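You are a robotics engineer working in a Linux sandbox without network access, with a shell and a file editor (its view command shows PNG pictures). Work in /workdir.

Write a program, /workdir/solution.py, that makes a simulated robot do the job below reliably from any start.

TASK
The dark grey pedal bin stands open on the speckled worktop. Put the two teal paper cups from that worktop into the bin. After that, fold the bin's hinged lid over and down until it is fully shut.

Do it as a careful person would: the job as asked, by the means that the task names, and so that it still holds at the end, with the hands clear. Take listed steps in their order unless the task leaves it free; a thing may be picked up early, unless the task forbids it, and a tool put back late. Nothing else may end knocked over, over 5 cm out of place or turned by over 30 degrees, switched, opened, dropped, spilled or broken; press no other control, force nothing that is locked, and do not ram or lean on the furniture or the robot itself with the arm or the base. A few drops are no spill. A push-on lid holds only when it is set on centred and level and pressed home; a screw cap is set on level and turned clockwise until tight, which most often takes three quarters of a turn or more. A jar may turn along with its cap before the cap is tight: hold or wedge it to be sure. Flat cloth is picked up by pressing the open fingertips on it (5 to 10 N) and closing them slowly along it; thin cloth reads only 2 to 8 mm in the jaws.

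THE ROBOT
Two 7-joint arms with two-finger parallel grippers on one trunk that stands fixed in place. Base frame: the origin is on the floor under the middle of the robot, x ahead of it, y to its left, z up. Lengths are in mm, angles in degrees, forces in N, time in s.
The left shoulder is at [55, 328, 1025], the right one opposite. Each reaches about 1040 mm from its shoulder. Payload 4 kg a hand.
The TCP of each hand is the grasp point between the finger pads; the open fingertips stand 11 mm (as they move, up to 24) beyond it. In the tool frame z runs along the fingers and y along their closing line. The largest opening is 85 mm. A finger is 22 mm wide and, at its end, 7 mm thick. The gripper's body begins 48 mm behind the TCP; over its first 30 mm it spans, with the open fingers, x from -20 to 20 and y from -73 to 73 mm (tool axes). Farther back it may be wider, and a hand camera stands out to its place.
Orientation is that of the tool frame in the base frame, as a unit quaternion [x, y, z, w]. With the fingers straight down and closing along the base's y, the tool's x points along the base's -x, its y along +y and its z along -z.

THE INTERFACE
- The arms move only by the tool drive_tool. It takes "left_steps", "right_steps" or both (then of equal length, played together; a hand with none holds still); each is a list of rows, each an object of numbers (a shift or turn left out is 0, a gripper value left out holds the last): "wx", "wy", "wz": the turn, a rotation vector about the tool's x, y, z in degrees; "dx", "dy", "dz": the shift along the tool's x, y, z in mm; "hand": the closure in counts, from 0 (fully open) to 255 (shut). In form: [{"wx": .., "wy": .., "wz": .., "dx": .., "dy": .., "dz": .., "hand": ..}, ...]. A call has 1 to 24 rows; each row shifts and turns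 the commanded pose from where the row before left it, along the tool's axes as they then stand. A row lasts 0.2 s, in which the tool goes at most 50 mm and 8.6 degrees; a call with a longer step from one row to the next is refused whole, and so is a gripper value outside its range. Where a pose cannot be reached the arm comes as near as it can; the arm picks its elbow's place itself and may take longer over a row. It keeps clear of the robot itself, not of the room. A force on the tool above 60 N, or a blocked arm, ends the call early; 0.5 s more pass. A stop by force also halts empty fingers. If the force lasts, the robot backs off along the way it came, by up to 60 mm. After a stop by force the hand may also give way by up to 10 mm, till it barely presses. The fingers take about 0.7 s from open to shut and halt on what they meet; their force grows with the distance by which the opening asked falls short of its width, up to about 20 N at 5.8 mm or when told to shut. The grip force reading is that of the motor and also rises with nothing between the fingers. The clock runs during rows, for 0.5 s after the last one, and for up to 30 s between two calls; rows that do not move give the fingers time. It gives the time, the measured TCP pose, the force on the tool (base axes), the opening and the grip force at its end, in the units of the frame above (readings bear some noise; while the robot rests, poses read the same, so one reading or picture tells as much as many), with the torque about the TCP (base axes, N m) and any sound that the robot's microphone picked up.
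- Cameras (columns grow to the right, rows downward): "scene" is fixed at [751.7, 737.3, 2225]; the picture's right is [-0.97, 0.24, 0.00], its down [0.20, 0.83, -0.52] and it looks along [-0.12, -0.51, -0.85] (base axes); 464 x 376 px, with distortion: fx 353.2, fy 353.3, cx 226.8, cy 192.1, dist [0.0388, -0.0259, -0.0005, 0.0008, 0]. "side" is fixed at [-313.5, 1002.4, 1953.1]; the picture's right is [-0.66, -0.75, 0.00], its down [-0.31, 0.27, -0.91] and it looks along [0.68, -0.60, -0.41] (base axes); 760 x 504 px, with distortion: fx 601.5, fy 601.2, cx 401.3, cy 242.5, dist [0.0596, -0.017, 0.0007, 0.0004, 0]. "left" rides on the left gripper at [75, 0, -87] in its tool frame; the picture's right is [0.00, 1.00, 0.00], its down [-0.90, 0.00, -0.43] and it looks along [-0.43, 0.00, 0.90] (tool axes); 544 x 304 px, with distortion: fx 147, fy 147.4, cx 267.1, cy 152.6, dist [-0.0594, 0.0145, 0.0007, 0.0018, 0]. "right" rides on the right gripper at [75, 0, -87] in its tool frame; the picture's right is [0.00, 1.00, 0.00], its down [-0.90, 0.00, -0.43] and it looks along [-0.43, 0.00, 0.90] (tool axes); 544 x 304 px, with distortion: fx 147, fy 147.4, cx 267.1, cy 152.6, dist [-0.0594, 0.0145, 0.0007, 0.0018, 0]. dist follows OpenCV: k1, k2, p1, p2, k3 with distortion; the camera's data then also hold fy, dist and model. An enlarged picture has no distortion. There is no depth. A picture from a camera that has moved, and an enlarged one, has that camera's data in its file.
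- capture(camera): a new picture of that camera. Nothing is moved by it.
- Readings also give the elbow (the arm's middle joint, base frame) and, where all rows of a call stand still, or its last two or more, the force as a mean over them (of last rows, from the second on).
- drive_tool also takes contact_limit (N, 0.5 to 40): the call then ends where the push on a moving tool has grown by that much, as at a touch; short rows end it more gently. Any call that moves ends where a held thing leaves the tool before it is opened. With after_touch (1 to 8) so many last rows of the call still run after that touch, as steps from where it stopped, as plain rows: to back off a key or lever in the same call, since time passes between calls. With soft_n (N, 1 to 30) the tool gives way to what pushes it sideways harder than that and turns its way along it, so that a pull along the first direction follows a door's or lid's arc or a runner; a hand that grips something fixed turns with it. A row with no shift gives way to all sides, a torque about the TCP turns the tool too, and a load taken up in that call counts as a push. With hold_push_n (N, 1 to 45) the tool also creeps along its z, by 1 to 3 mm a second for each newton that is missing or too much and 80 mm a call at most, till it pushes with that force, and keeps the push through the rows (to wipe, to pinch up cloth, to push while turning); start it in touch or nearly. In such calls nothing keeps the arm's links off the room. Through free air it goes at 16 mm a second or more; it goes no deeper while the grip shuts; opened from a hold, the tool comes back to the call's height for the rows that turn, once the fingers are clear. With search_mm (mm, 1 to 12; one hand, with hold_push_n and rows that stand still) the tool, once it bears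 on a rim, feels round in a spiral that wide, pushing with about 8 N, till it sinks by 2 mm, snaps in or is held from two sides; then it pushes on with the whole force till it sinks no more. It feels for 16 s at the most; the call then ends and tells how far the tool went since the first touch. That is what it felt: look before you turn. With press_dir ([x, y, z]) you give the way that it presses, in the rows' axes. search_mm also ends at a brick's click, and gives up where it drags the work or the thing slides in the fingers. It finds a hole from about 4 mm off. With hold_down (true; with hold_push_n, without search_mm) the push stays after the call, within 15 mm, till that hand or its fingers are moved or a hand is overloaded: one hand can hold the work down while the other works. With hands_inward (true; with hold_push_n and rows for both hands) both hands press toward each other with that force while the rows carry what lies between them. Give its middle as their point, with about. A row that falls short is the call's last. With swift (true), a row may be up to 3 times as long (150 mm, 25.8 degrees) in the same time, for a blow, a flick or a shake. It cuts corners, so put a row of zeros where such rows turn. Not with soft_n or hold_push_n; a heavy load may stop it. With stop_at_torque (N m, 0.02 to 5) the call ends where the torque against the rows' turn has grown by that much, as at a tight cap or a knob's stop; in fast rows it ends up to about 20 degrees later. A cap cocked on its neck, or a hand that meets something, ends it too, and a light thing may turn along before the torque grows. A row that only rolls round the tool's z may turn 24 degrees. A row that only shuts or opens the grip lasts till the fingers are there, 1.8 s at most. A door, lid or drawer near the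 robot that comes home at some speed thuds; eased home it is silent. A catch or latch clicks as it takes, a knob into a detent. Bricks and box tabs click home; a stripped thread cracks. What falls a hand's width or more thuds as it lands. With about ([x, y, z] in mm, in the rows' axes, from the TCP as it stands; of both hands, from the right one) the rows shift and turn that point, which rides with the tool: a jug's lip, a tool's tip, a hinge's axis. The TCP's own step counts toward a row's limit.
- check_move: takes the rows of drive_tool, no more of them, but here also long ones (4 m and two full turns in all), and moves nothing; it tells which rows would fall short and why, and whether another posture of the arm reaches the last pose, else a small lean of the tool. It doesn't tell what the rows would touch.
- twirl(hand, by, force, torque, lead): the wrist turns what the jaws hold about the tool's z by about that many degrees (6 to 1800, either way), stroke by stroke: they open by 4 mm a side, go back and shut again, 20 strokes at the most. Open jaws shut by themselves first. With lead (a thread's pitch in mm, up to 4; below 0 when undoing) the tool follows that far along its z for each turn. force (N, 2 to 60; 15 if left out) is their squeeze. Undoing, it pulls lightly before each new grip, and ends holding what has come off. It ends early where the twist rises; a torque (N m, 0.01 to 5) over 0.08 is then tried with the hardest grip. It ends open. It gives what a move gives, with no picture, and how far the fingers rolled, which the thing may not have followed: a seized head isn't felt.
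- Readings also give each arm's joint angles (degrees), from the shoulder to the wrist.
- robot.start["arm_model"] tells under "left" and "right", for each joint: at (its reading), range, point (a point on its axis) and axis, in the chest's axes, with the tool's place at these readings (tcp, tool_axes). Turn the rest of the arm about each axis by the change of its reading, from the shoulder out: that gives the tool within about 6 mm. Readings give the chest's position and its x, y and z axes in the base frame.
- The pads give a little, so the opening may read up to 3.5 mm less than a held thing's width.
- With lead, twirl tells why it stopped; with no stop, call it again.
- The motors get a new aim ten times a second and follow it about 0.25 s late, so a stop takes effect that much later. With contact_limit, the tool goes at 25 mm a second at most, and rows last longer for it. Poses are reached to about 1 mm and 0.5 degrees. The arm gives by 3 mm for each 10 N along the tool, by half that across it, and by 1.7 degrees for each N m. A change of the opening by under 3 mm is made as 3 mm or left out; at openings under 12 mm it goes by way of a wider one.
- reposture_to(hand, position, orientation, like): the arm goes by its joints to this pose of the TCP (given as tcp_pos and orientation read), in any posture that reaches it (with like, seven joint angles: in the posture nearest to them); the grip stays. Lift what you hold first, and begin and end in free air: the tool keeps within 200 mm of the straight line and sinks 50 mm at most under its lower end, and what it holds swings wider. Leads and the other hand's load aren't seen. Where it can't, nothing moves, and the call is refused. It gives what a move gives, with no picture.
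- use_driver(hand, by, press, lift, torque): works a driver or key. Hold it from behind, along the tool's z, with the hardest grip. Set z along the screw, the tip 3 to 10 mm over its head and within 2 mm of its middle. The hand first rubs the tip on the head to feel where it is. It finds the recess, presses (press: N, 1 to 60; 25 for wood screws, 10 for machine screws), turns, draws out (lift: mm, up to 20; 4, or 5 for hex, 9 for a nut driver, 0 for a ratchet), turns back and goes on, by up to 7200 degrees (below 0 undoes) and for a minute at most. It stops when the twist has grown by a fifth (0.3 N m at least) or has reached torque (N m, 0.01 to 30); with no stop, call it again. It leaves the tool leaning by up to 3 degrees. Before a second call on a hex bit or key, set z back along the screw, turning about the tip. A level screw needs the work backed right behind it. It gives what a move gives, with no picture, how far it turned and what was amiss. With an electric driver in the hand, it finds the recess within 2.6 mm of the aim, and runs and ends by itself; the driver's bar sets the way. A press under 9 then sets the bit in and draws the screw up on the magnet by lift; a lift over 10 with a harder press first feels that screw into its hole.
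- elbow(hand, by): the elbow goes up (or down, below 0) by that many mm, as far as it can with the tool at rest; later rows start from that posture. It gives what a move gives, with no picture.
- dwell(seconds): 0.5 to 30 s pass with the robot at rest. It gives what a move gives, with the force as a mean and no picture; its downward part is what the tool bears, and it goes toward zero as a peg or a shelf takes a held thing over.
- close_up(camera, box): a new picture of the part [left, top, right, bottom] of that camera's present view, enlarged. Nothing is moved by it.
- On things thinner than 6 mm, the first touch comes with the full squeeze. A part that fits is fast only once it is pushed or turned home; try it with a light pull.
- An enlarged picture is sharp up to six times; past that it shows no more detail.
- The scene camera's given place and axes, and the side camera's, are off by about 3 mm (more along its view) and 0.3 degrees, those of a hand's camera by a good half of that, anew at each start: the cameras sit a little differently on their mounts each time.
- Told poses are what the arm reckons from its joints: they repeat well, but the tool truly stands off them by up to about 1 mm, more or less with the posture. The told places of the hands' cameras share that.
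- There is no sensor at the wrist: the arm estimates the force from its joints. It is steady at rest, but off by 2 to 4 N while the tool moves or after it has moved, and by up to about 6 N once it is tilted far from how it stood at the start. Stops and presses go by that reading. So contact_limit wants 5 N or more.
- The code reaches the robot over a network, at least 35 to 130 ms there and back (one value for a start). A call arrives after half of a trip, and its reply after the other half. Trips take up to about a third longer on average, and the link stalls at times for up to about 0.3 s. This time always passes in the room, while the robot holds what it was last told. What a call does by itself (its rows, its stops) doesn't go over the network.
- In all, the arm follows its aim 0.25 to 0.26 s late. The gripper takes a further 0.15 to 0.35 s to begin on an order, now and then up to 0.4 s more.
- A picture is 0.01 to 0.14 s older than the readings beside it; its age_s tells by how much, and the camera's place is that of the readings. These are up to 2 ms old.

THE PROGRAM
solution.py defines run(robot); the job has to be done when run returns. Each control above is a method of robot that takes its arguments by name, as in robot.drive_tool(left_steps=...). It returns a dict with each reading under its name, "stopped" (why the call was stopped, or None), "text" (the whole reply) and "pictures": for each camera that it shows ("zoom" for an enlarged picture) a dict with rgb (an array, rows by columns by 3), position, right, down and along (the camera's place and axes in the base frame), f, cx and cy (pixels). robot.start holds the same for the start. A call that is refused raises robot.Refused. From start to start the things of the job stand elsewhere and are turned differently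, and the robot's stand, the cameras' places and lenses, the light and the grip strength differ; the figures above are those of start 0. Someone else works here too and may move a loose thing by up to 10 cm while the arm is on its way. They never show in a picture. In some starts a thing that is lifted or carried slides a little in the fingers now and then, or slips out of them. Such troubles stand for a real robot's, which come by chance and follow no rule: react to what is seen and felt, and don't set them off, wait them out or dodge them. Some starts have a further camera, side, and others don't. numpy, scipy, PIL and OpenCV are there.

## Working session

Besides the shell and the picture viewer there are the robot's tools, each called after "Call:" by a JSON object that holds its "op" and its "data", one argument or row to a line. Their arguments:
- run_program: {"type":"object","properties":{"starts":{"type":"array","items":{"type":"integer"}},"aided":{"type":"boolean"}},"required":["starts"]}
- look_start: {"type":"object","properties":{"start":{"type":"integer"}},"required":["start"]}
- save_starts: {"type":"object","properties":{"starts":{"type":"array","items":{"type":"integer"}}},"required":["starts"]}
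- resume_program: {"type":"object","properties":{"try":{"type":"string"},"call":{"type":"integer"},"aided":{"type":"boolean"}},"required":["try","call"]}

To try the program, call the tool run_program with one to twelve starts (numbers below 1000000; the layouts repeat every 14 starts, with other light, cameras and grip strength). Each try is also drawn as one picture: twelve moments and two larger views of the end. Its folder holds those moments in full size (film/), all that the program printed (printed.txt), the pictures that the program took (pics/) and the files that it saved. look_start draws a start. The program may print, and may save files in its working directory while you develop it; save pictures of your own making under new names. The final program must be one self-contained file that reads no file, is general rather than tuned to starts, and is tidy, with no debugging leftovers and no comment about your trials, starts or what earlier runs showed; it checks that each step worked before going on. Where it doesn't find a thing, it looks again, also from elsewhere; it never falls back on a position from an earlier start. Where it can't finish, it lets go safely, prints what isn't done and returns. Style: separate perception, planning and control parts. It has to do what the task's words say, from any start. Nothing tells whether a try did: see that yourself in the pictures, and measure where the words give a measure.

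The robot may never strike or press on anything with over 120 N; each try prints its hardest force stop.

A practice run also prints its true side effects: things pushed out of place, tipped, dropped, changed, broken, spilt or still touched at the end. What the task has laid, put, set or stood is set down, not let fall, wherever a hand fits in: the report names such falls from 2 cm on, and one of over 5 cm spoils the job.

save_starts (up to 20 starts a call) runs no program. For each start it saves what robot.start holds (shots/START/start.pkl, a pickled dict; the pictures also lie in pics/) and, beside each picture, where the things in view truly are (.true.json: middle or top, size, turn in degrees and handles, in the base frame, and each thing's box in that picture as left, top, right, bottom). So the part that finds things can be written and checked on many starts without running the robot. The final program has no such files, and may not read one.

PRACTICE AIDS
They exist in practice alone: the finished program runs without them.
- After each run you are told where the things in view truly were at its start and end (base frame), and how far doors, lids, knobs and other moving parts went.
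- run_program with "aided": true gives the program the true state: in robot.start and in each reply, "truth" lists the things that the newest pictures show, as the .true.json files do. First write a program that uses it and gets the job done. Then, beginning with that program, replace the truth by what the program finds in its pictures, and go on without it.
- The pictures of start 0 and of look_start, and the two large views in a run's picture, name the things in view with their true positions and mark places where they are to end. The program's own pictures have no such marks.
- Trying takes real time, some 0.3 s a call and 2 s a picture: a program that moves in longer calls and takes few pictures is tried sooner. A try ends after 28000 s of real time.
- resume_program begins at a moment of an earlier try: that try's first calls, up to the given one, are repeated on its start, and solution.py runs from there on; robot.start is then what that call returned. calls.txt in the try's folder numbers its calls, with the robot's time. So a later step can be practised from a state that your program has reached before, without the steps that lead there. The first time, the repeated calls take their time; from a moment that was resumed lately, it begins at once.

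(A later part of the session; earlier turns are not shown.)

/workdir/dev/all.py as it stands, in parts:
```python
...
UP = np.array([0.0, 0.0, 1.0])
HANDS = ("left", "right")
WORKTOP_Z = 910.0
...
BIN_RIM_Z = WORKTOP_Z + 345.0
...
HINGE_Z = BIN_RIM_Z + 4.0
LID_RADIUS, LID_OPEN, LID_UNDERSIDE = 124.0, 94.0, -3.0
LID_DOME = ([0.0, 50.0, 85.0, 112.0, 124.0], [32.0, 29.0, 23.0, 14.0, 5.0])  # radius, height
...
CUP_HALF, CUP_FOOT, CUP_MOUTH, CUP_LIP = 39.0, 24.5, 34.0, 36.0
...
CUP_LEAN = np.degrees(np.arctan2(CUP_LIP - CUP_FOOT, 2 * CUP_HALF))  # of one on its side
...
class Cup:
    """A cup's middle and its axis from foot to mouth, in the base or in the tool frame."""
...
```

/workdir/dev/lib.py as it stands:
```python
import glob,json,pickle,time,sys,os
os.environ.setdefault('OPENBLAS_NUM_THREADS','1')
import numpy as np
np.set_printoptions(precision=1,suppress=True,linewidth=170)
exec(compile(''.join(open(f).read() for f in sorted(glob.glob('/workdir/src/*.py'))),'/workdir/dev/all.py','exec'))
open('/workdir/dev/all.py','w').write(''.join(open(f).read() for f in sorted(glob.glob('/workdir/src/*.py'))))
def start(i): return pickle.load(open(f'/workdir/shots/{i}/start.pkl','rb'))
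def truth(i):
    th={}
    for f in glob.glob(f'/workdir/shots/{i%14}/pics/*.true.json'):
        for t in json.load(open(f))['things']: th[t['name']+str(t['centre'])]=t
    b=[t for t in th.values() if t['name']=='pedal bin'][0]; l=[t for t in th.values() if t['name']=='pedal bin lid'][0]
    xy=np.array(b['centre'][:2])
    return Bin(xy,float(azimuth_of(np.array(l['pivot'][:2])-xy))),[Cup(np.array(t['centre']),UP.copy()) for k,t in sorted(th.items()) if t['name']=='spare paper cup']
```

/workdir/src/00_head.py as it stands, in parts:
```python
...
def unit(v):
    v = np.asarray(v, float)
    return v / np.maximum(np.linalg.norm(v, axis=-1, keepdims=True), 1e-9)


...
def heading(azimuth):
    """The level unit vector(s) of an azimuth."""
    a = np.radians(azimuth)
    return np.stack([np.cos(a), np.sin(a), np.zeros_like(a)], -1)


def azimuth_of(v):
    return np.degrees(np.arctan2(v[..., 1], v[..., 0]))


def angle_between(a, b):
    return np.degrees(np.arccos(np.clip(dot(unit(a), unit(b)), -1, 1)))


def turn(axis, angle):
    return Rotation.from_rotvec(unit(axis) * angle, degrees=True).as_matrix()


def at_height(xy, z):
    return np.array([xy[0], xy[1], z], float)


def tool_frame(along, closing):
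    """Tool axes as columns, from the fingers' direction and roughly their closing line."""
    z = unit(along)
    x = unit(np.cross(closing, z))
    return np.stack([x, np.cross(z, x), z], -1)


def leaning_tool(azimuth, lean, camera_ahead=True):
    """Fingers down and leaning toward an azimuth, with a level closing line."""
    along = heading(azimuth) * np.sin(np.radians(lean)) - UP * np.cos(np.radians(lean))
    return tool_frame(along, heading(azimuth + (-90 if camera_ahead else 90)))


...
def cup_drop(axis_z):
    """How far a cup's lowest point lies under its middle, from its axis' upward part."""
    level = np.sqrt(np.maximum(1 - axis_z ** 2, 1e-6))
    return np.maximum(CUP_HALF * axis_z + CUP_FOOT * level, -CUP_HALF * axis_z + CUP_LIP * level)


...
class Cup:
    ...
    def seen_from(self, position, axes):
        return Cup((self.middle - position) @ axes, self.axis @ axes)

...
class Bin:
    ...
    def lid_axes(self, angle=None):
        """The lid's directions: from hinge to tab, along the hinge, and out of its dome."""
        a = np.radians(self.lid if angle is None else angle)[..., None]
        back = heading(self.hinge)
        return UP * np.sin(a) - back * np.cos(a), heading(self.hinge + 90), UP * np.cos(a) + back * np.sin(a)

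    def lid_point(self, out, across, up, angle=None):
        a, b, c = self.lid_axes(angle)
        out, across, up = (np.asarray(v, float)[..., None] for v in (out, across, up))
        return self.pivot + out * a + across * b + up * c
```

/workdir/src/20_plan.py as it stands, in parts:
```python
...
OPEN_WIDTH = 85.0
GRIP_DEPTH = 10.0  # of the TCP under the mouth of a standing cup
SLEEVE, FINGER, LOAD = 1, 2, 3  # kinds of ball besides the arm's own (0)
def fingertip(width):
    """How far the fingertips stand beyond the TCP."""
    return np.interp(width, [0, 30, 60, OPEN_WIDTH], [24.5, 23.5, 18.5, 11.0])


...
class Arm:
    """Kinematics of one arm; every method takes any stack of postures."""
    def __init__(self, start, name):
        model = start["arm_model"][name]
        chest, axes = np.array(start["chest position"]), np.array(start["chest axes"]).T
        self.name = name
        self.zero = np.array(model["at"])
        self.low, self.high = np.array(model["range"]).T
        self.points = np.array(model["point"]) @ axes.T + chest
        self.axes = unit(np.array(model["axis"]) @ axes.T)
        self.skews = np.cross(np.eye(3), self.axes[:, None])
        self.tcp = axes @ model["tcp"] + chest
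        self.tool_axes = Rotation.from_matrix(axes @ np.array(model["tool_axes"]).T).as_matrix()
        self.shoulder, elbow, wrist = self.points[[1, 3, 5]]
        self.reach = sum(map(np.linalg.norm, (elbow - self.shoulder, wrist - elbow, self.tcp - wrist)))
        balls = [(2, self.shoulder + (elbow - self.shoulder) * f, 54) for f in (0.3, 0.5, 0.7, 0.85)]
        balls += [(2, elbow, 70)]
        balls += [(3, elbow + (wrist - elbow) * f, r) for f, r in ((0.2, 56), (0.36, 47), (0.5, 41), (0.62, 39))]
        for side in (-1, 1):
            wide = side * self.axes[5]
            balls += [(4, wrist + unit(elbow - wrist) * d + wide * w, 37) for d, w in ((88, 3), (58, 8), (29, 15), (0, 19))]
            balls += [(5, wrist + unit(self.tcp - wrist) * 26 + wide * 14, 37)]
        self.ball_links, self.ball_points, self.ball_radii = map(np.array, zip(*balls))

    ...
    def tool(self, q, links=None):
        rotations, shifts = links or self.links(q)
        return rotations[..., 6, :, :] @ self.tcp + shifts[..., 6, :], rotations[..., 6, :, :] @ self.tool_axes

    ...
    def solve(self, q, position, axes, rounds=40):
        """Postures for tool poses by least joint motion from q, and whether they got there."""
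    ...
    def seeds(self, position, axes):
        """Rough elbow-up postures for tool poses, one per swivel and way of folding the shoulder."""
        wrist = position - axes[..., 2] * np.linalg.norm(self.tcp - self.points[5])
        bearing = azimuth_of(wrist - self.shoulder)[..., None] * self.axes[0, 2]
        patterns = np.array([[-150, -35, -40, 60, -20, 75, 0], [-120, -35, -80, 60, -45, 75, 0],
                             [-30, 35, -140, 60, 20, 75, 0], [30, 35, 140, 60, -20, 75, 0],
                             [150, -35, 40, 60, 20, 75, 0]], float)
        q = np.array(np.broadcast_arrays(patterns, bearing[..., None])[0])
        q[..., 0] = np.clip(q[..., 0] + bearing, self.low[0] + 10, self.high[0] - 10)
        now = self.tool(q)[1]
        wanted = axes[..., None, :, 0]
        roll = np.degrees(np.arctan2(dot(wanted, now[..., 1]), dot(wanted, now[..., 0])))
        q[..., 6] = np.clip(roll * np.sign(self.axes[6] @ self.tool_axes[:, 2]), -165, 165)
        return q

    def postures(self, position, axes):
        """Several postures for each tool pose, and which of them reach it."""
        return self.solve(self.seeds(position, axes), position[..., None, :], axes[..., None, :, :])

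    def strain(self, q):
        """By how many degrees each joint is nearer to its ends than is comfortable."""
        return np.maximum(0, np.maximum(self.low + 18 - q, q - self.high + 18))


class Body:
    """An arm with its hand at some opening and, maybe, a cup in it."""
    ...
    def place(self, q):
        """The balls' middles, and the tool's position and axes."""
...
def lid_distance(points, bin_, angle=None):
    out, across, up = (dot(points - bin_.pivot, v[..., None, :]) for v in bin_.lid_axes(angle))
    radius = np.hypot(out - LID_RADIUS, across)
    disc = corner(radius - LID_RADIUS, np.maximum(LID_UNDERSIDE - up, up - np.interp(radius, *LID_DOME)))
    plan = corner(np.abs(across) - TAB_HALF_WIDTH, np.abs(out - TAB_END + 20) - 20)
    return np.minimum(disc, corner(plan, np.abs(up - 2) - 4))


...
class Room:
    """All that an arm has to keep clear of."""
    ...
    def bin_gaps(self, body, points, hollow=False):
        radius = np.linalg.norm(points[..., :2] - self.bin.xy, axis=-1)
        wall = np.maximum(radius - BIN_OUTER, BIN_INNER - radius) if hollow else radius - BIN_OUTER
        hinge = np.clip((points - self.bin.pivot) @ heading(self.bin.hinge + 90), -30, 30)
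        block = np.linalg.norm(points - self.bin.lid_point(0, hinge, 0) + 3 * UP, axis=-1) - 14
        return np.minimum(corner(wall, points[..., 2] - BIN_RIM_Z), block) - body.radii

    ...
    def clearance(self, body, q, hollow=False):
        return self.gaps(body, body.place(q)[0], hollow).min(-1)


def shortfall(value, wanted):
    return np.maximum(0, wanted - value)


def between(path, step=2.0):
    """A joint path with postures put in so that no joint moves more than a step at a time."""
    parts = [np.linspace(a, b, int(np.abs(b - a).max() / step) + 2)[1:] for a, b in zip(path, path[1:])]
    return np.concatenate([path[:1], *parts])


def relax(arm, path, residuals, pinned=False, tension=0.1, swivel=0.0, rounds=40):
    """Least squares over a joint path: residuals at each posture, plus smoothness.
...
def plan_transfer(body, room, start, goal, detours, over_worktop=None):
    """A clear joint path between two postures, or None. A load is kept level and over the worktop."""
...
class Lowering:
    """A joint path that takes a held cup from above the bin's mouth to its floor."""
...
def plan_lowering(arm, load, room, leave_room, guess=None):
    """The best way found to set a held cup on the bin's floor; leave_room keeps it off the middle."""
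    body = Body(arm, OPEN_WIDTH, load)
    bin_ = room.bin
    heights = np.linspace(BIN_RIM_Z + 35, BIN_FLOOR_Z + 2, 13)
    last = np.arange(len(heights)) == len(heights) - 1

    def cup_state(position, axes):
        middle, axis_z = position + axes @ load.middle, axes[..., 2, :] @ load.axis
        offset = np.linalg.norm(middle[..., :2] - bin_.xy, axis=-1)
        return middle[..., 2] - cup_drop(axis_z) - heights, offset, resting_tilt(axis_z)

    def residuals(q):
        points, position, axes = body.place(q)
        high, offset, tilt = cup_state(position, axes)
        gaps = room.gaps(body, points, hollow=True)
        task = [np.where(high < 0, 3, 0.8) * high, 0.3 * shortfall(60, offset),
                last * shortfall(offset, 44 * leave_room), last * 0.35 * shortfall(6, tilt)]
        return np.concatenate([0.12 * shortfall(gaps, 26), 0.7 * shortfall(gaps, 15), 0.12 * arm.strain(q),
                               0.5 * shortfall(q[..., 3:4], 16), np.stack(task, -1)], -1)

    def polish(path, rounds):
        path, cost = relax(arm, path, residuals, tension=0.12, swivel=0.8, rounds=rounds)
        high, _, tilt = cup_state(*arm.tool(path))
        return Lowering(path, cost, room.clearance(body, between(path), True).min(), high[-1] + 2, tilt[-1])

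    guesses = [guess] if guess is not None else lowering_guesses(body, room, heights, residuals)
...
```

```bash
cd /workdir; python3 - <<'E'
s=open('src/20_plan.py').read()
s=s.replace("BIN_FLOOR_Z + 2, 13)","BIN_FLOOR_Z + 2, 21)").replace("tension=0.12, swivel=0.8, rounds=rounds","tension=0.16, swivel=1.0, rounds=rounds")
s=s.replace("""        return Lowering(path, cost, room.clearance(body, between(path), True).min(), high[-1] + 2, tilt[-1])
""","""        clearance = room.clearance(body, between(path, 1.0), True).min()
        return Lowering(path, cost + 2 * shortfall(clearance, 13) ** 2, clearance, high[-1] + 2, tilt[-1])
""")
s=s.replace("last * 0.35 * shortfall(6, tilt)","last * 0.45 * shortfall(6, tilt)")
open('src/20_plan.py','w').write(s)
E
cat > src/22_plan.py <<'E'
@dataclass
class Reach:
    """A tool pose, and the posture from which a straight move gets there."""
    arm: Arm
    hover: np.ndarray
    position: np.ndarray
    axes: np.ndarray
    back: np.ndarray  # from the pose to the hovering place
    cost: float


def best_reach(body, room, positions, frames, backs, costs, near):
    """The candidate pose with the clearest straight approach and the easiest posture, or None."""
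    arm = body.arm
    positions, backs = (np.broadcast_to(v, frames.shape[:-1]) for v in (positions, backs))
    wrists = np.stack([positions, positions + backs]) - frames[..., 2] * arm.hand_length
    within = np.flatnonzero(np.linalg.norm(wrists - arm.shoulder, axis=-1).max(0) < arm.span - 5)
    if not len(within):
        return None
    q, reached = arm.postures(positions[within], frames[within])
    index = within[np.nonzero(reached)[0]]
    if not len(index):
        return None
    steps, fine = [q[reached]], True
    for share in (0.25, 0.5, 0.75, 1.0):
        q, reached = arm.solve(steps[-1], positions[index] + share * backs[index], frames[index], rounds=10)
        steps.append(q)
        fine = fine & reached
    paths = np.stack(steps, 1)
    points = body.place(paths)[0]
    gaps = replace(room, clutter=None).gaps(body, points)
    cost = (np.broadcast_to(costs, len(frames))[index] + 0.03 * shortfall(gaps.min(1), 30).max(-1) ** 2
            + 0.002 * (shortfall(gaps.min(1), 40) ** 2).sum(-1) + 0.05 * (arm.strain(paths).max(1) ** 2).sum(-1)
            + 0.03 * np.abs(paths[:, -1] - near).sum(-1))
    if room.clutter is not None:
        cost += 0.05 * shortfall((room.clutter(points) - body.radii)[..., body.kinds != LOAD].min((1, 2)), 20) ** 2
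    cost[~fine | (gaps.min((1, 2)) < 5) | (paths[..., 3].min(1) < 12)] = np.inf
    best = np.argmin(cost)
    k = index[best]
    return Reach(arm, paths[best, -1], positions[k], frames[k], backs[k], cost[best]) if cost[best] < np.inf else None


def lift_for(frames):
    """The way up and back from a grasp."""
    return 110 * unit(1.5 * UP - frames[..., 2])


def grip_point(cup):
    """Where the TCP goes to take a cup."""
    if cup.lying:
        return cup.middle + 8 * cup.axis + 4 * UP
    return cup.middle + UP * (CUP_HALF - GRIP_DEPTH - (8 if cup.axis[2] < 0 else 0))


def plan_grasp(arm, room, cup, near, leans):
    """The best grasp across a cup. A lean below zero has the camera behind the fingers."""
    target = grip_point(cup)
    bearing = azimuth_of(target - arm.shoulder)
    frames, costs = [], []
    for lean in leans:
        if cup.lying:
            for way, side in itertools.product((0, 180), (0, -12, 12, -22, 22)):
                level = heading(azimuth_of(cup.axis) + way)
                frames.append(turn(level, side) @ leaning_tool(azimuth_of(level), abs(lean), lean >= 0))
                costs.append(0.15 * abs(abs(lean) - 35) + 0.5 * abs(side) + 3 * (way == 0))
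        else:
            for swing in range(-180, 180, 20) if abs(lean) < 15 else range(-75, 76, 15):
                frames.append(leaning_tool(bearing + swing, abs(lean), lean >= 0))
                costs.append(0.1 * abs(lean) + 0.02 * abs(swing))
    frames = np.array(frames)
    return best_reach(Body(arm), room, target, frames, lift_for(frames), costs, near)


def plan_put_down(arm, room, load, spot, near):
    """A pose that rests a held cup on the worktop at a spot, standing if the grip allows it."""
    lying = np.sin(np.radians(CUP_LEAN)) * UP + np.cos(np.radians(CUP_LEAN)) * heading(0.0)
    frames, positions, costs = [], [], []
    for axis, cost in ((UP, 0), (-UP, 15), (lying, 60)):
        aim = [-UP if axis is lying else heading(90.0), np.array([0.0, 0, 1]) if axis is lying else np.array([0.0, 1, 0])]
        frame = Rotation.align_vectors([axis, aim[0]], [load.axis, aim[1]], [np.inf, 1])[0].as_matrix()
        for swing in range(0, 360, 15):
            frames.append(turn(UP, swing) @ frame)
            positions.append(at_height(spot, WORKTOP_Z + cup_drop(axis[2]) + 1.5) - frames[-1] @ load.middle)
            costs.append(cost)
    frames = np.array(frames)
    return best_reach(Body(arm, OPEN_WIDTH, load), room, np.array(positions), frames, lift_for(frames), costs, near)


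@dataclass
class Route:
    """How a cup is to go on: into the bin, or to a spot on the worktop from where it can."""
    grasp: Reach
    lowering: Lowering = None
    spot: np.ndarray = None


class RoutePlanner:
    """Finds routes for cups while the bin and what is in it stay as they are."""

    DIRECT_LEANS = (10, 0, 20, 30, 38)
    FETCH_LEANS = (0, 20, 30, 40, 50, 60, -20, -35, -50)

    def __init__(self, arms, homes, bin_room, leave_room):
        self.arms, self.homes, self.bin_room, self.leave_room = arms, homes, bin_room, leave_room
        self.lowerings = {}
        distance = {name: np.linalg.norm(bin_room.bin.xy - arm.shoulder[:2]) for name, arm in arms.items()}
        self.fillers = sorted((name for name in arms if distance[name] < max(720, min(distance.values()) + 1)), key=distance.get)

    def lowering(self, grasp, cup):
        load = cup.seen_from(grasp.position, grasp.axes)
        key = (grasp.arm.name, *np.round(load.middle), *np.round(20 * load.axis))
        if key not in self.lowerings:
            self.lowerings[key] = plan_lowering(grasp.arm, load, self.bin_room, self.leave_room)
        return self.lowerings[key]

    def direct(self, cup, rooms, postures):
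        """The best route with one grasp, and its cost."""
        best = None, np.inf
        for name, lean in itertools.product(self.fillers, self.DIRECT_LEANS):
            grasp = plan_grasp(self.arms[name], rooms[name], cup, postures[name], [lean])
            lowering = grasp and self.lowering(grasp, cup)
            if lowering and lowering.possible:
                cost = grasp.cost + 0.3 * lowering.cost + 40 * (not lowering.good)
                best = min(best, (Route(grasp, lowering), cost), key=lambda option: option[1])
        return best

    def spots(self, cup, rooms, worktop, count=14):
        """Free spots of the worktop that promise an easy grasp to an arm that can fill the bin."""
        points = worktop.free_points()
        inset = worktop.inset(points)
        room = rooms[self.fillers[0]]
        span = np.min([np.linalg.norm(points - self.arms[name].shoulder[:2], axis=-1) for name in self.fillers], 0)
        cost = (0.5 * shortfall(660, span) + 0.3 * shortfall(span, 480) + 0.7 * shortfall(inset, 110)
                + 0.7 * shortfall(np.linalg.norm(points - room.bin.xy, axis=-1), 280)
                + 0.05 * np.linalg.norm(points - cup.middle[:2], axis=-1))
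        cost[(inset < 50) | (np.linalg.norm(points - room.bin.xy, axis=-1) < 190)] = np.inf
        for other in room.cups:
            cost[np.linalg.norm(points - other.middle[:2], axis=-1) < 105] = np.inf
        for _ in range(count):
            if not len(points) or cost.min() == np.inf:
                return
            spot = points[np.argmin(cost)]
            cost[np.linalg.norm(points - spot, axis=-1) < 25] = np.inf
            yield spot

    def relay(self, cup, rooms, postures, worktop):
        """The best route by way of a spot on the worktop, and its cost."""
        grasps = [plan_grasp(self.arms[name], rooms[name], cup, postures[name], self.FETCH_LEANS) for name in HANDS]
        grasps = [grasp for grasp in grasps if grasp]
        best = None, np.inf
        for spot in self.spots(cup, rooms, worktop) if grasps else ():
            onward = self.direct(Cup(at_height(spot, WORKTOP_Z + CUP_HALF), UP), rooms, self.homes)[1]
            onward += 30 + 0.4 * shortfall(worktop.inset(spot), 90)
            for grasp in grasps if onward < best[1] else ():
                load = cup.seen_from(grasp.position, grasp.axes)
                put = plan_put_down(grasp.arm, rooms[grasp.arm.name], load, spot, grasp.hover)
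                if put and onward + 0.5 * (grasp.cost + put.cost) < best[1]:
                    best = Route(grasp, spot=spot), onward + 0.5 * (grasp.cost + put.cost)
        return best

    def route(self, cup, rooms, postures, worktop, may_relay):
        direct = self.direct(cup, rooms, postures)
        if direct[0] and (direct[1] < 55 or not may_relay):
            return direct[0]
        return min(direct, self.relay(cup, rooms, postures, worktop), key=lambda option: option[1])[0]


CAGE_WIDTH = 46.0  # the jaws stand this far open round the lid's edge
CAGE_OVERLAP = 23.0  # and the fingertips this far inside it


@dataclass
class Folding:
    """A joint path that slips the jaws over the lid's edge, leads it down and draws them off."""
    arm: Arm
    path: np.ndarray
    cost: float


def plan_folding(arms, rooms):
    """The best way found to lead the lid down, or None."""
    drafts = [draft for name in HANDS for around in (0, -30, 30, -55, 55, -80, 80)
              for draft in folding_drafts(arms[name], rooms[name], around)]
    plans = [polish() for _, polish in sorted(drafts, key=lambda draft: draft[0])[:8]]
    return min(filter(None, plans), key=lambda plan: plan.cost, default=None)


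def folding_drafts(arm, room, around):
    """Rough paths for one place on the lid's edge, each with its cost and a way to polish it."""
    bin_ = room.bin
    body = Body(arm, CAGE_WIDTH)
    ahead = fingertip(CAGE_WIDTH) - 10
    radial = np.array([np.cos(np.radians(around)), np.sin(np.radians(around))])
    inset = LID_RADIUS - CAGE_OVERLAP + 10
    lowest = np.degrees(np.arcsin((BIN_RIM_Z + 22 + CAGE_WIDTH / 2 - HINGE_Z - 6) / (LID_RADIUS + inset * radial[0])))
    first = max(bin_.lid, lowest + 1)
    angles = np.r_[first, first, np.linspace(first, lowest, 14), lowest, lowest]
    radii = inset + np.r_[80, 40, np.zeros(14), 30, 65]
    targets = bin_.lid_point(LID_RADIUS + radii * radial[0], radii * radial[1], 6, angles)
    out, across, normal = bin_.lid_axes(angles)
    inward = -(radial[0] * out + radial[1] * across)
    slack = np.interp(angles, [lowest, 45], [2, 14])
    bare = replace(room, bin=None)

    def faults(q):
        points, position, axes = body.place(q)
        skew = 90 - np.abs(angle_between(axes[..., 1], normal) - 90)
        lid = np.where(body.kinds == FINGER, 99, lid_distance(points, bin_, angles) - body.radii)
        return (position + ahead * axes[..., 2] - targets, skew - slack, angle_between(axes[..., 2], inward) - 20,
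                lid, room.bin_gaps(body, points), bare.gaps(body, points))

    def residuals(q):
        miss, skew, slant, lid, rim, rest = faults(q)
        turns = np.stack([0.4 * shortfall(0, skew), 0.15 * shortfall(0, slant)], -1)
        return np.concatenate([2 * miss, turns, 0.3 * shortfall(lid, np.where(body.kinds, 14, 40)), 0.3 * shortfall(rest, 40),
                               0.7 * shortfall(rim, np.where(body.kinds, 7, 30)), 0.12 * arm.strain(q)], -1)

    def polish(path):
        path, cost = relax(arm, path, residuals, tension=0.1, swivel=0.8, rounds=60)
        miss, skew, slant, lid, rim, rest = faults(path)
        sound = (np.abs(miss).max() < 3 and skew.max() < 16 and slant.max() < 35
                 and min(lid.min(), rim.min(), rest.min() - 10) > 2 and path[:, 3].min() > 10)
        return Folding(arm, path, cost + 0.3 * abs(around)) if sound else None

    frames = []
    for slant, flip in itertools.product((-45, -20, 0, 20, 45), (-1, 1)):
        along = inward * np.cos(np.radians(slant)) + np.cross(normal, inward) * np.sin(np.radians(slant))
        frames.append(tool_frame(along, flip * normal))
    frames = np.array(frames)
    positions = targets - ahead * frames[..., 2]
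    middle = len(angles) // 2
    steps = {middle: arm.postures(positions[:, middle], frames[:, middle])[0]}
    for k in [*range(middle + 1, len(angles)), *range(middle - 1, -1, -1)]:
        steps[k] = arm.solve(steps[k - np.sign(k - middle)], positions[:, k, None], frames[:, k, None], rounds=6)[0]
    paths = np.stack([steps[k] for k in range(len(angles))], -2).reshape(-1, len(angles), 7)
    costs = (residuals(paths) ** 2).sum((-1, -2)) + 0.02 * (np.diff(paths, axis=-2) ** 2).sum((-1, -2))
    for k in np.argsort(costs)[:2]:
        path, cost = relax(arm, paths[k], residuals, tension=0.1, swivel=0.8, rounds=6)
        yield cost + 0.3 * abs(around), lambda path=path: polish(path)


def plan_press(arm, room, near):
    """A pose with the shut fingertips 25 mm over the front of the shut lid's dome."""
    bin_ = replace(room.bin, lid=0.0)
    point = bin_.lid_point(LID_RADIUS + 40, 0, np.interp(40, *LID_DOME) + 25)
    bearing = azimuth_of(point - arm.shoulder)
    options = list(itertools.product((-40, -20, 0, 20, 40), (40, 50, 60, 68)))
    frames = np.array([leaning_tool(bearing + swing, lean) for swing, lean in options])
    positions = point - frames @ press_corner()
    return best_reach(Body(arm, 0.0), replace(room, bin=bin_), positions, frames, 50 * UP, [0.2 * lean for _, lean in options], near)


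def press_corner():
    """The lowest corner of the shut fingertips in the tool frame, when the camera is on top."""
    return np.array([-10.0, 0.0, fingertip(0.0) - 1])


E
python3 - <<'E'
s=open('/workdir/src/20_plan.py').read()
s=s.replace("""        self.reach = sum(map(np.linalg.norm, (elbow - self.shoulder, wrist - elbow, self.tcp - wrist)))
""","""        self.span = np.linalg.norm(elbow - self.shoulder) + np.linalg.norm(wrist - elbow)
        self.hand_length = np.linalg.norm(self.tcp - wrist)
""").replace("np.linalg.norm(self.tcp - self.points[5])","self.hand_length")
open('/workdir/src/20_plan.py','w').write(s)
E
cat > dev/t_fold.py <<'E'
from lib import *
for i in map(int,sys.argv[1:]):
    s=start(i); b,cups=truth(i)
    arms={h:Arm(s,h) for h in HANDS}
    t=time.time(); F=plan_folding(arms,{h:Room(b) for h in HANDS})
    if not F: print(i,'none'); continue
    p,A=F.arm.tool(F.path); o,a,n=b.lid_axes(); d=p[2]-b.pivot
    P=plan_press(F.arm,Room(b),F.path[-1])
    print(i,arms['right'].shoulder,F.arm.name,f'cost {F.cost:.0f} around {np.degrees(np.arctan2(d@a,d@o-124)):.0f} skew {90-abs(angle_between(A[2,:,1],n)-90):.0f} camz {A[2,2,0]:.1f} {A[-1,2,0]:.1f}',F.path[0].round(),F.path[-1].round(),'press',P and round(P.cost),f'{time.time()-t:.1f}s',flush=True)
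E
cd dev; python3 t_fold.py 0 1 2 3 4 5 6 7 8 9 10 11 12 13
```

```text
0 [  54.9 -328.1 1024.7] left cost 23 around 56 skew 14 camz -0.9 -0.1 [ -44.   39. -141.   67.   98.   91.  146.] [-14.  26. -99. 113. 115.  89. 155.] press 22 4.9s
1 [  64.6 -327.5 1024.8] right cost 32 around -82 skew 14 camz 1.0 0.2 [ -71.   67. -123.   92.   34.   20.   32.] [ -76.   62. -119.  119.   66.    4.   63.] press 22 4.1s
2 [  55.1 -328.1 1024.7] left cost 22 around 56 skew 14 camz 0.9 0.2 [ 40.  17. -55.  38.  84. 101. -48.] [ 70.  51. -31.  40. 114. 102.  -7.] press 20 4.5s
3 [  64.8 -327.6 1024.7] left cost 22 around 56 skew 14 camz 0.9 0.2 [ 39.  19. -58.  37.  86. 101. -47.] [ 70.  53. -32.  36. 116. 102.  -5.] press 20 5.0s
4 [  64.9 -327.6 1024.8] left cost 25 around 57 skew 14 camz 0.9 0.2 [  -2.   35. -110.   48.   85.   71.  -21.] [ 16.  30. -83. 101. 123.  67. -21.] press 20 4.5s
5 [  55.  -328.3 1024.7] right cost 24 around -56 skew 14 camz 0.9 0.1 [ -62.   38. -143.   71.   92.   86.  -34.] [-26.  19. -96. 113. 110.  83. -28.] press 17 5.0s
6 [  64.7 -327.6 1025. ] right cost 31 around 57 skew 10 camz 1.0 0.2 [ 68.  45. 141.  65. -53.  66.   4.] [  81.   29.  158.  130. -105.   58.   23.] press 20 5.9s
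7 [  54.9 -328.2 1024.7] right cost 26 around 56 skew 14 camz 0.9 0.1 [ 88.  40. 156.  59. -87.  99.  19.] [ 59.  11. 114. 113. -91. 100.  27.] press 16 5.0s
8 [  54.5 -328.4 1024.7] right cost 28 around -57 skew 6 camz -1.0 -0.2 [100. -49.  29.  73.  75.  74. 157.] [105. -24.  39. 128. 109.  75. 153.] press 24 4.8s
9 [  55.  -328.2 1024.8] left cost 26 around 32 skew 12 camz 0.8 0.1 [-14.  20. -67.  15.  47.  90. -16.] [ 46.  33. -35.  70. 101. 103. -14.] press 17 5.5s
10 [  54.8 -328.1 1025. ] right cost 32 around -82 skew 14 camz 1.0 0.2 [ -82.   67. -124.   92.   34.   21.   32.] [ -86.   64. -120.  119.   65.    6.   63.] press 22 4.3s
11 [  55.  -328.1 1024.9] left cost 21 around 56 skew 14 camz 0.9 0.2 [ 37.  23. -64.  30.  91. 102. -40.] [ 66.  54. -37.  35. 120. 100.  -4.] press 20 5.2s
12 none
13 [  54.9 -328.2 1024.8] right cost 23 around -32 skew 14 camz 0.8 0.1 [-159.  -10.  -82.   34.  -41.   88.   20.] [-135.  -68.  -65.   42.  -10.   88.   27.] press 16 4.7s
```

```bash
cd /workdir; python3 - <<'E'
s=open('/workdir/src/20_plan.py').read()
s=s.replace('''        """By how many degrees each joint is nearer to its ends than is comfortable."""
        return np.maximum(0, np.maximum(self.low + 18 - q, q - self.high + 18))
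''','''        """By how many degrees a posture is uncomfortably near each joint's ends and each singularity."""
        ends = np.minimum(q - self.low, self.high - q) - 18
        singular = np.hypot(q[..., [1, 5]], np.abs(q[..., [2, 4]]) - 90) - 35
        return np.maximum(0, -np.concatenate([ends, singular], -1))
''')
open('/workdir/src/20_plan.py','w').write(s)
s=open('/workdir/src/22_plan.py').read()
s=s.replace("        return Folding(arm, path, cost","        if DBG: print(arm.name,around,round(cost),np.abs(miss).max(),skew.max(),slant.max(),lid.min(),rim.min(),rest.min(),path[0],path[-1])\n        return Folding(arm, path, cost")
open('/workdir/src/22_plan.py','w').write(s)
E
cd dev; sed -i 's/^def start/DBG=os.environ.get("DBG")\ndef start/' lib.py; DBG=1 python3 t_fold.py 12 1; python3 -c "
from lib import *
for i in range(14): s=start(i); print(i,s['left_joint angles'],s['right_joint angles'])"
```

```text
left 80 1071 0.4153078692670533 30.72651770734749 20.61086346069918 12.533620547744 6.710421268676978 69.38703455457971 [-174.5  -84.2   31.3   56.3   99.4   33.6  175. ] [-169.9  -86.8   13.8   46.5   74.9   80.4  120.6]
left 30 1576 0.45108930592573415 36.39699298280445 68.18757121115506 -0.4553785128951304 6.85734307851294 122.52088153307568 [  30.5   55.4   28.5    2.   -99.    26.3 -143.9] [  58.1   10.4   16.4   97.7 -115.8   26.7 -159.2]
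left 55 1378 0.18413473175257877 29.122468292546536 41.93631908857317 6.554048122484595 6.831774413050354 41.0137266297894 [-169.2  -71.4   37.6   39.7   95.6   31.2  175. ] [-173.3  -90.8   23.7   78.4   88.7   65.7   94.5]
left 30 1563 0.37493770568232776 36.119583837547054 69.27477453393757 -0.024251936153158127 6.857197854749302 92.04770461306151 [-152.2  -56.1 -160.9    2.1  -97.8   28.2 -135.9] [-118.1   -9.9 -160.5   97.3 -119.4   20.4 -157.5]
right 0 2945 0.3789482961735757 52.70064555525403 92.04349084411021 -7.410657329478471 6.81534795495827 69.30177878650609 [ -22.5   50.1   28.6    7.4 -130.2   74.7 -136.3] [  13.3  -24.4   46.3  125.   -78.8   61.1 -165.1]
right -80 2886 0.3495189866268902 58.54820157734767 40.2841264230342 5.001507898709107 7.533263839582105 35.58333346011864 [-21.3  90.4 146.8  52.2  98.7  76.4 175. ] [-38.9  84.4 160.2  54.2  90.5 115.3 106.3]
left 80 2778 0.5532390558528277 55.2046225204689 24.000178920607674 7.635763605778308 4.4255072779283005 43.88870644517192 [ 18.5  71.9 175.   29.9 119.4  64.6 175. ] [ 22.4  89.9 166.1  43.2  92.8  88.7 135.8]
right 0 4848 3.3175063270468286 45.62180936731526 96.03942551503881 -9.610497617824466 6.984742278943031 39.332983343136334 [  33.4   67.1  161.7   36.   -66.1   56.5 -175. ] [  82.3   23.1  159.8  127.2  -89.3  108.2 -165.4]
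12 none
right -80 8 0.03245169105321111 0.2789393259102724 0.9955330941588763 15.216039380845416 7.084794291801472 113.23850606811448 [ -71.2   66.2 -121.4   89.8   24.1   21.9   41. ] [ -75.5   62.3 -118.8  118.1   56.1    4.9   72.8]
right -80 8 0.03245359392815317 0.27855072932101166 0.9956309358356954 15.215981035932593 7.0846360993296 113.24923961685204 [ -71.2   66.2 -121.4   89.8   24.1   21.9 -139. ] [ -75.5   62.3 -118.8  118.1   56.1    4.9 -107.2]
right -55 18 0.0638321267530273 2.475087774521967 1.887817655415553 17.195437388421784 6.847069441782196 82.53165262783946 [122.5 -45.8  49.1  54.4  53.7  67.    8.7] [103.2 -36.8  39.8 129.  118.   44.1 -19.1]
right -55 25 0.05488640628914254 2.655545797277867 4.410490083639971 15.777344792627773 6.887707393607343 90.08608659061883 [113.8 -33.5  82.8  49.9  -0.3  61.6  38.6] [ 44.  -20.6  18.5 128.   19.4 -15.9  68.3]
right -30 70 0.11499595698410303 1.7150517621388275 22.97934409030824 16.867855229136083 6.889387130650675 55.51970883132634 [155.5 -32.3  77.5  13.2  54.7  80.9  15.2] [123.   -1.   56.2 112.   97.   64.8 -27.9]
right 0 422 0.20235125851394997 1.8910258203283377 61.66612653317088 7.27966516543421 7.046356159820334 40.345539565451986 [  6.5  32.6  74.3  10.5 -99.9  70.4  22.3] [ 90.8  75.6 134.3  59.  -37.4  73.8  46.6]
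right -30 194 0.6272433160797846 12.27953143661503 23.05781623946919 15.177392806389808 7.830156232581658 60.75381121874119 [ 154.   -30.   101.    13.6   28.9   78.8 -158.2] [ 110.4    9.1   50.6   89.1   64.9   69.  -175. ]
left -80 2617 0.2708945073320592 53.32232458494457 52.029672989552864 0.2334110374030729 6.98759510551622 37.34804797080062 [-118.5  -90.9    2.2   45.1  -93.2   37.  -175. ] [-104.6  -74.     4.    19.5  -92.1   99.9 -133.2]
1 [  64.6 -327.5 1024.8] right cost 32 around -82 skew 14 camz 1.0 0.2 [ -71.   66. -121.   90.   24.   22.   41.] [ -76.   62. -119.  118.   56.    5.   73.] press 23 4.0s
0 [-106.5, -14.6, -83.3, 89.8, -14.5, 91.8, -157.1] [-109.6, -21.9, -76.3, 89.9, -21.4, 95.2, -147.7]
1 [109.1, -33.2, 66.5, 92.8, 30.7, 100.2, 139.5] [116.8, -42.0, 60.0, 92.8, 37.4, 107.3, 128.0]
2 [-70.4, 4.7, -27.6, 86.7, 2.1, 89.0, -137.2] [-109.6, -22.0, -76.3, 89.9, -21.4, 95.1, -147.4]
3 [109.1, -33.2, 66.6, 92.8, 30.9, 100.2, 139.5] [117.0, -42.0, 60.0, 92.7, 37.4, 107.4, 128.2]
4 [109.0, -33.2, 66.6, 92.8, 30.7, 100.1, 139.5] [116.8, -42.1, 60.0, 92.8, 37.4, 107.2, 128.2]
5 [-106.6, -14.6, -83.4, 89.8, -14.6, 91.9, -157.0] [-109.7, -22.0, -76.3, 89.8, -21.5, 95.2, -147.6]
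6 [109.0, -33.3, 66.6, 92.8, 30.8, 100.1, 139.5] [116.9, -42.1, 60.0, 92.7, 37.3, 107.4, 128.1]
7 [-106.6, -14.6, -83.4, 89.8, -14.6, 91.9, -157.0] [-109.7, -22.0, -76.3, 89.8, -21.6, 95.1, -147.5]
8 [-106.6, -14.6, -83.4, 89.8, -14.6, 91.9, -157.1] [-109.7, -22.0, -76.3, 89.8, -21.5, 95.1, -147.6]
9 [-91.9, 5.0, -29.5, 86.6, 2.5, 89.0, -117.5] [-109.7, -22.0, -76.3, 89.8, -21.5, 95.1, -147.6]
10 [-106.6, -14.6, -83.4, 89.8, -14.6, 91.9, -157.1] [-109.7, -22.0, -76.3, 89.9, -21.5, 95.2, -147.6]
11 [-106.6, -14.7, -83.4, 89.8, -14.6, 91.8, -157.1] [-109.6, -22.1, -76.1, 89.9, -21.4, 95.2, -147.7]
12 [-106.6, -14.6, -83.4, 89.8, -14.7, 91.9, -157.0] [-109.8, -22.0, -76.3, 89.9, -21.5, 95.2, -147.6]
13 [-106.6, -14.6, -83.4, 89.7, -14.6, 91.9, -157.1] [-109.7, -22.0, -76.3, 89.9, -21.5, 95.2, -147.6]
```

```bash
cd /workdir; python3 - <<'E'
s=open('/workdir/src/22_plan.py').read()
s=s.replace('''    for slant, flip in itertools.product((-45, -20, 0, 20, 45), (-1, 1)):
        along = inward * np.cos(np.radians(slant)) + np.cross(normal, inward) * np.sin(np.radians(slant))
        frames.append(tool_frame(along, flip * normal))
''','''    for slant, skew, flip in itertools.product((-40, -15, 15, 40), (-0.5, 0, 0.5), (-1, 1)):
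        along = inward * np.cos(np.radians(slant)) + np.cross(normal, inward) * np.sin(np.radians(slant))
        frames.append(tool_frame(along + skew * normal * (angles - lowest)[:, None] / LID_OPEN, flip * normal))
''').replace("np.argsort(costs)[:2]","np.argsort(costs)[:3]")
open('/workdir/src/22_plan.py','w').write(s)
E
cd dev; DBG=1 python3 t_fold.py 12 | cut -c1-250
```

```text
left 80 12 0.041008991294575026 1.1091336072984177 6.268635870556466 18.208327178651352 7.193088653041514 87.6468114857912 [   8.    66.2 -121.8   18.3   39.6   52.7 -129.5] [  -4.3   79.8 -129.3   61.    51.4   52.4  -66.4]
left 80 12 0.04105063164774947 1.1115022988672933 6.284222156908427 18.207891486277482 7.193053239730489 87.65526061492642 [   8.    66.2 -121.8   18.3   39.6   52.7   50.5] [  -4.3   79.8 -129.3   61.    51.4   52.4  113.6]
left 80 19 0.06161685197207589 1.3344532764451458 6.305777441387452 17.449591411458393 7.262999895827988 121.54173603879053 [ 22.4  56.5  64.6  18.3  34.8 -71.4  63.2] [  38.7   56.7   75.2   51.    30.3 -112.1  155.3]
right -55 325 0.07172603180765691 7.753397462383305 53.08196454295779 10.524355533258436 6.998838429390162 46.75191292868681 [-30.6  69.4 153.9   9.9  87.6  79.1  43.8] [-39.3  88.7 159.4  77.5  84.3 113.9  90. ]
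left 30 1350 0.39378149067829327 31.245603281899342 68.44024381506775 -0.3663087268915941 6.860644373482728 79.922582523464 [-151.9  -55.6 -154.8    2.   -99.7   28.2 -141.7] [-111.2  -11.2 -150.3   98.  -120.2   26.1 -157. ]
left 30 1442 0.3859654250541098 33.6592694282555 68.51544707156405 -0.2595066123243761 6.852492157920324 88.31104830574512 [-152.   -55.7 -157.7    2.   -97.3   28.1 -140.9] [-115.5  -10.1 -157.5   97.3 -119.4   20.6 -157.8]
left 30 1410 0.3610944835069745 33.1833849329702 67.90873016243245 -0.2551121992919754 6.854088958067223 100.08962452000273 [  30.7   55.1   30.9    2.   -99.8   26.4 -144.7] [  70.1    9.1   24.2   97.8 -122.5   16.3 -156.5]
left 55 986 0.11831246979136267 35.96763623427918 34.570303416491 11.54006858096103 6.89076626897986 117.07939082559705 [-161.9  -54.6 -160.4    8.4 -106.    52.8 -123.7] [-133.8  -11.9 -161.6   99.8 -116.3   39.8 -158. ]
12 [  54.9 -328.2 1024.6] left cost 36 around 82 skew 15 camz -1.0 -0.2 [   8.   66. -122.   18.   40.   53. -129.] [  -4.   80. -129.   61.   51.   52.  -66.] press 23 6.2s
```

```bash
cd /workdir; python3 - <<'E'
import re
s=open('/workdir/src/22_plan.py').read()
s=re.sub(r"        if DBG:.*\n","",s)
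open('/workdir/src/22_plan.py','w').write(s)
E
cat > src/10_see.py <<'E'
# ======================================================================================
# Perception: known shapes fitted to calibrated pictures
# ======================================================================================


class Picture:
    """A picture with its camera's geometry."""

    def __init__(self, data, camera):
        self.camera = camera
        self.rgb = np.asarray(data["rgb"], np.float32)
        self.height, self.width = self.rgb.shape[:2]
        self.position = np.array(data["position"], float)
        self.axes = np.array([data["right"], data["down"], data["along"]], float).T
        self.focal = np.array([data["f"], data.get("fy") or data["f"]], float)
        self.centre = np.array([data["cx"], data["cy"]], float)
        self.dist = np.array(data["dist"] if data.get("dist") is not None else np.zeros(5), float)

    def project(self, points):
        """Pixels of points, and whether they fall in the picture."""
        local = (points - self.position) @ self.axes
        depth = np.maximum(local[..., 2], 1e-3)
        x, y = np.clip(local[..., 0] / depth, -3, 3), np.clip(local[..., 1] / depth, -3, 3)
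        k1, k2, p1, p2, k3 = self.dist
        r2 = x * x + y * y
        gain = 1 + r2 * (k1 + r2 * (k2 + r2 * k3))
        bent = [x * gain + 2 * p1 * x * y + p2 * (r2 + 2 * x * x), y * gain + p1 * (r2 + 2 * y * y) + 2 * p2 * x * y]
        pixels = np.stack(bent, -1) * self.focal + self.centre
        size = np.array([self.width, self.height])
        widest = 1.5 * ((np.maximum(self.centre, size - self.centre) / self.focal) ** 2).sum()
        return pixels, (local[..., 2] > 20) & (r2 < widest) & ((pixels >= 1) & (pixels <= size - 2)).all(-1)

    def on_level(self, pixel, z):
        """The point at height z that a pixel shows, or None."""
        matrix = np.array([[self.focal[0], 0, self.centre[0]], [0, self.focal[1], self.centre[1]], [0, 0, 1]])
        ray = self.axes @ [*cv2.undistortPoints(np.array([[pixel]], float), matrix, self.dist)[0, 0], 1]
        return self.position + ray * (z - self.position[2]) / ray[2] if ray[2] < -0.05 and self.position[2] > z else None

    def box_round(self, point, radius):
        """The part of the picture that shows a ball round a point, or None."""
        directions = unit([d for d in itertools.product((-1, 0, 1), repeat=3) if any(d)])
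        if not self.project(point)[1]:
            return None
        pixels = self.project(point + radius * directions)[0]
        low, high = np.maximum(pixels.min(0), 0), np.minimum(pixels.max(0), [self.width, self.height])
        return [int(v) for v in (*low, *np.ceil(high))] if (high - low).min() > 8 else None


E
cat > src/30_control.py <<'E'
# ======================================================================================
# Control: moves of one hand, each checked against the readings
# ======================================================================================


class Trouble(Exception):
    """A step did not go as planned."""


class Stopped(Trouble):
    """The robot ended a move early."""


class Hand:
    """One arm of the robot, with its latest readings."""

    def __init__(self, robot, name):
        self.robot, self.name = robot, name
        self.arm = Arm(robot.start, name)
        self.load = None  # the cup in its fingers, in the tool frame
        self.read(robot.start)

    def read(self, reply):
        self.q = np.array(reply[f"{self.name}_joint angles"], float)
        self.position = np.array(reply[f"{self.name}_tcp_pos"], float)
        self.axes = Rotation.from_quat(reply[f"{self.name}_orientation"]).as_matrix()
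        self.width = reply[f"{self.name}_gripper_width"]
        self.squeeze = reply[f"{self.name}_grasp_force"]
        if reply["stopped"]:
            raise Stopped(f"the {self.name} arm stopped: {reply['stopped']}")

    @property
    def body(self):
        return Body(self.arm, min(self.width, OPEN_WIDTH), self.load)

    def drive(self, rows, **options):
        for first in range(0, len(rows), 24):
            self.read(self.robot.drive_tool(**{f"{self.name}_steps": rows[first:first + 24]}, **options))

    def open_to(self, width):
        self.drive([{"hand": int(np.interp(width, [0, 30, 58, 72.5, OPEN_WIDTH], [255, 160, 80, 40, 0]))}])

    def glide(self, positions, frames=None, pace=15.0, touch=None):
        """Move the tool in straight lines through poses, pace mm a row; stop at a touch of so many N."""
        positions = np.reshape(positions, (-1, 3))
        frames = np.broadcast_to(self.axes if frames is None else frames, (len(positions), 3, 3))
        rows, here, axes = [], self.position, self.axes
        for position, frame in zip(positions, frames):
            twist = Rotation.from_matrix(axes.T @ frame).as_rotvec(degrees=True)
            count = int(max(np.linalg.norm(position - here) / pace, np.linalg.norm(twist) / (0.25 * pace))) + 1
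            for _ in range(count):
                values = [*((position - here) @ axes / count), *(twist / count)]
                rows.append(dict(zip(("dx", "dy", "dz", "wx", "wy", "wz"), map(float, values))))
                axes = axes @ Rotation.from_rotvec(twist / count, degrees=True).as_matrix()
            here = position
        self.drive(rows, **({"contact_limit": touch} if touch else {}))
        if np.linalg.norm(self.position - positions[-1]) > 8:
            raise Trouble(f"the {self.name} hand fell short of its aim")

    def follow(self, path):
        """Go along a joint path through free air, in hops that stay close to it."""
        tools = self.arm.tool(path)[0]
        here = 0
        while here < len(path) - 1:
            ahead = here + 1
            while ahead + 1 < len(path):
                direct = self.arm.tool(np.linspace(path[here], path[ahead + 1], ahead + 2 - here))[0]
                if np.abs(path[ahead + 1] - path[here]).max() > 45 or np.abs(direct - tools[here:ahead + 2]).max() > 8:
                    break
                ahead += 1
            self.hop(path[ahead])
            here = ahead

    def hop(self, q):
        position, axes = self.arm.tool(q)
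        try:
            self.read(self.robot.reposture_to(hand=self.name, position=position.tolist(), like=q.tolist(),
                                              orientation=Rotation.from_matrix(axes).as_quat().tolist()))
        except self.robot.Refused as refusal:
            raise Trouble(f"the {self.name} arm cannot take a posture: {refusal}")
        if np.abs(self.q - q).max() > 35:
            raise Trouble(f"the {self.name} arm took another posture than planned")


E
cat > dev/e4.py <<'E'
def run(robot):
    H={h:Hand(robot,h) for h in HANDS}
    T=robot.start['truth']; b=[t for t in T if t['name']=='pedal bin'][0]
    sc=Picture(robot.start['pictures']['scene'],'scene')
    robot.close_up(camera='scene',box=sc.box_round(at_height(b['centre'],1330),230))
    for t in T:
        if t['name']=='spare paper cup':
            box=sc.box_round(np.array(t['centre']),110)
            if box: robot.close_up(camera='scene',box=box)
    for h,o in (HANDS,HANDS[::-1]):
        hand=H[h]; sg=1 if h=='left' else -1
        room=Room(other_arm=(H[o].body.place(H[o].q)[0],H[o].body.radii))
        frames=np.array([leaning_tool(-10*sg,50)])
        t=time.time()
        r=best_reach(hand.body,room,np.array([350,330.*sg,1370]),frames,0*UP,0,hand.q)
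        path=plan_transfer(hand.body,room,hand.q,r.hover,[])
        print(h,hand.q,r.hover.round(),r.cost,time.time()-t)
        hand.follow(path); print(hand.q,hand.position)
    for h in HANDS:
        robot.capture(camera=h)
        robot.close_up(camera=h,box=[110,20,434,200])
    r=robot.capture(camera='scene')
    hand=H['left']
    if robot.start['left_tcp_pos'][1]>600:
        for c in range(20,256,20):
            hand.drive([{'hand':c}]); print(c,hand.width,hand.squeeze)
E
cat > dev/mk.sh <<'E'
#!/bin/bash
cd /workdir; (cat src/*.py; if [ -n "$1" ]; then echo "import time,pickle"; cat "$@"; fi) > solution.py; python3 -m py_compile solution.py
E
chmod +x dev/mk.sh; dev/mk.sh dev/e4.py
```

```text
(no output)
```

Call:
{"op": "run_program", "data": {
  "starts": [9,1,2],
  "aided": true
}}

```text
start 9: the program crashed; ended at 0 s after 3 calls; force stops 0; side effects: none; picture: runs/007_start9/film.png
truly, at the start (base frame, mm): spare paper cup middle [649.0, 667.0, 949.0], turned -117.0 degrees; pedal bin middle [680.0, 130.0, 1082.0], turned -11.0 degrees; spare paper cup middle [653.0, 433.0, 949.0], turned 78.0 degrees; pedal bin lid middle [707.0, 275.0, 1384.0], turned to 94.0 degrees (shut 0.0, open 94.0)
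truly, at the end (base frame, mm): spare paper cup middle [649.0, 667.0, 949.0], turned -117.0 degrees; pedal bin middle [680.0, 130.0, 1082.0], turned -11.0 degrees; spare paper cup middle [653.0, 433.0, 949.0], turned 78.0 degrees; pedal bin lid middle [707.0, 275.0, 1384.0], turned to 94.0 degrees (shut 0.0, open 94.0)
truly, parts that move: pedal bin lid turns from 0 (shut) to 94 (open) degrees: 94 at the start, 94 to 94 on the way, 94 at the end
Traceback (most recent call last):
  File "solution.py", line 900, in run
    path=plan_transfer(hand.body,room,hand.q,r.hover,[])
                                             ^^^^^^^
AttributeError: 'NoneType' object has no attribute 'hover'

start 1: the program crashed; ended at 0 s after 3 calls; force stops 0; side effects: none; picture: runs/007_start1/film.png
truly, at the start (base frame, mm): spare paper cup middle [925.0, 264.0, 949.0], turned -137.0 degrees; pedal bin middle [659.0, -89.0, 1082.0], turned -138.0 degrees; spare paper cup middle [846.0, 177.0, 949.0], turned -5.0 degrees; pedal bin lid middle [759.0, -198.0, 1384.0], turned to 94.0 degrees (shut 0.0, open 94.0); pedal middle [558.0, 22.0, 949.0], turned to -0.0 degrees (shut 0.0, open 6.0)
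truly, at the end (base frame, mm): spare paper cup middle [925.0, 264.0, 949.0], turned -137.0 degrees; pedal bin middle [659.0, -89.0, 1082.0], turned -138.0 degrees; spare paper cup middle [846.0, 177.0, 949.0], turned -5.0 degrees; pedal bin lid middle [759.0, -198.0, 1384.0], turned to 94.0 degrees (shut 0.0, open 94.0); pedal middle [558.0, 22.0, 949.0], turned to -0.0 degrees (shut 0.0, open 6.0)
truly, parts that move: pedal bin lid turns from 0 (shut) to 94 (open) degrees: 94 at the start, 94 to 94 on the way, 94 at the end; pedal turns from 0 (shut) to 6 (open) degrees: -0 at the start, -0 to -0 on the way, -0 at the end
Traceback (most recent call last):
  File "solution.py", line 900, in run
    path=plan_transfer(hand.body,room,hand.q,r.hover,[])
                                             ^^^^^^^
AttributeError: 'NoneType' object has no attribute 'hover'

start 2: the program crashed; ended at 1 s after 3 calls; force stops 0; side effects: none; picture: runs/007_start2/film.png
truly, at the start (base frame, mm): spare paper cup middle [599.0, 459.0, 949.0], turned 108.0 degrees; pedal bin middle [630.0, -126.0, 1082.0], turned 0.0 degrees; spare paper cup middle [945.0, 206.0, 949.0], turned -52.0 degrees; pedal bin lid middle [631.0, 22.0, 1384.0], turned to 94.0 degrees (shut 0.0, open 94.0); pedal middle [629.0, -276.0, 949.0], turned to -0.0 degrees (shut 0.0, open 6.0)
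truly, at the end (base frame, mm): spare paper cup middle [599.0, 459.0, 949.0], turned 108.0 degrees; pedal bin middle [630.0, -126.0, 1082.0], turned 0.0 degrees; spare paper cup middle [945.0, 206.0, 949.0], turned -52.0 degrees; pedal bin lid middle [631.0, 22.0, 1384.0], turned to 94.0 degrees (shut 0.0, open 94.0); pedal middle [629.0, -276.0, 949.0], turned to -0.0 degrees (shut 0.0, open 6.0)
truly, parts that move: pedal bin lid turns from 0 (shut) to 94 (open) degrees: 94 at the start, 94 to 94 on the way, 94 at the end; pedal turns from 0 (shut) to 6 (open) degrees: -0 at the start, -0 to -0 on the way, -0 at the end
Traceback (most recent call last):
  File "solution.py", line 900, in run
    path=plan_transfer(hand.body,room,hand.q,r.hover,[])
                                             ^^^^^^^
AttributeError: 'NoneType' object has no attribute 'hover'
```

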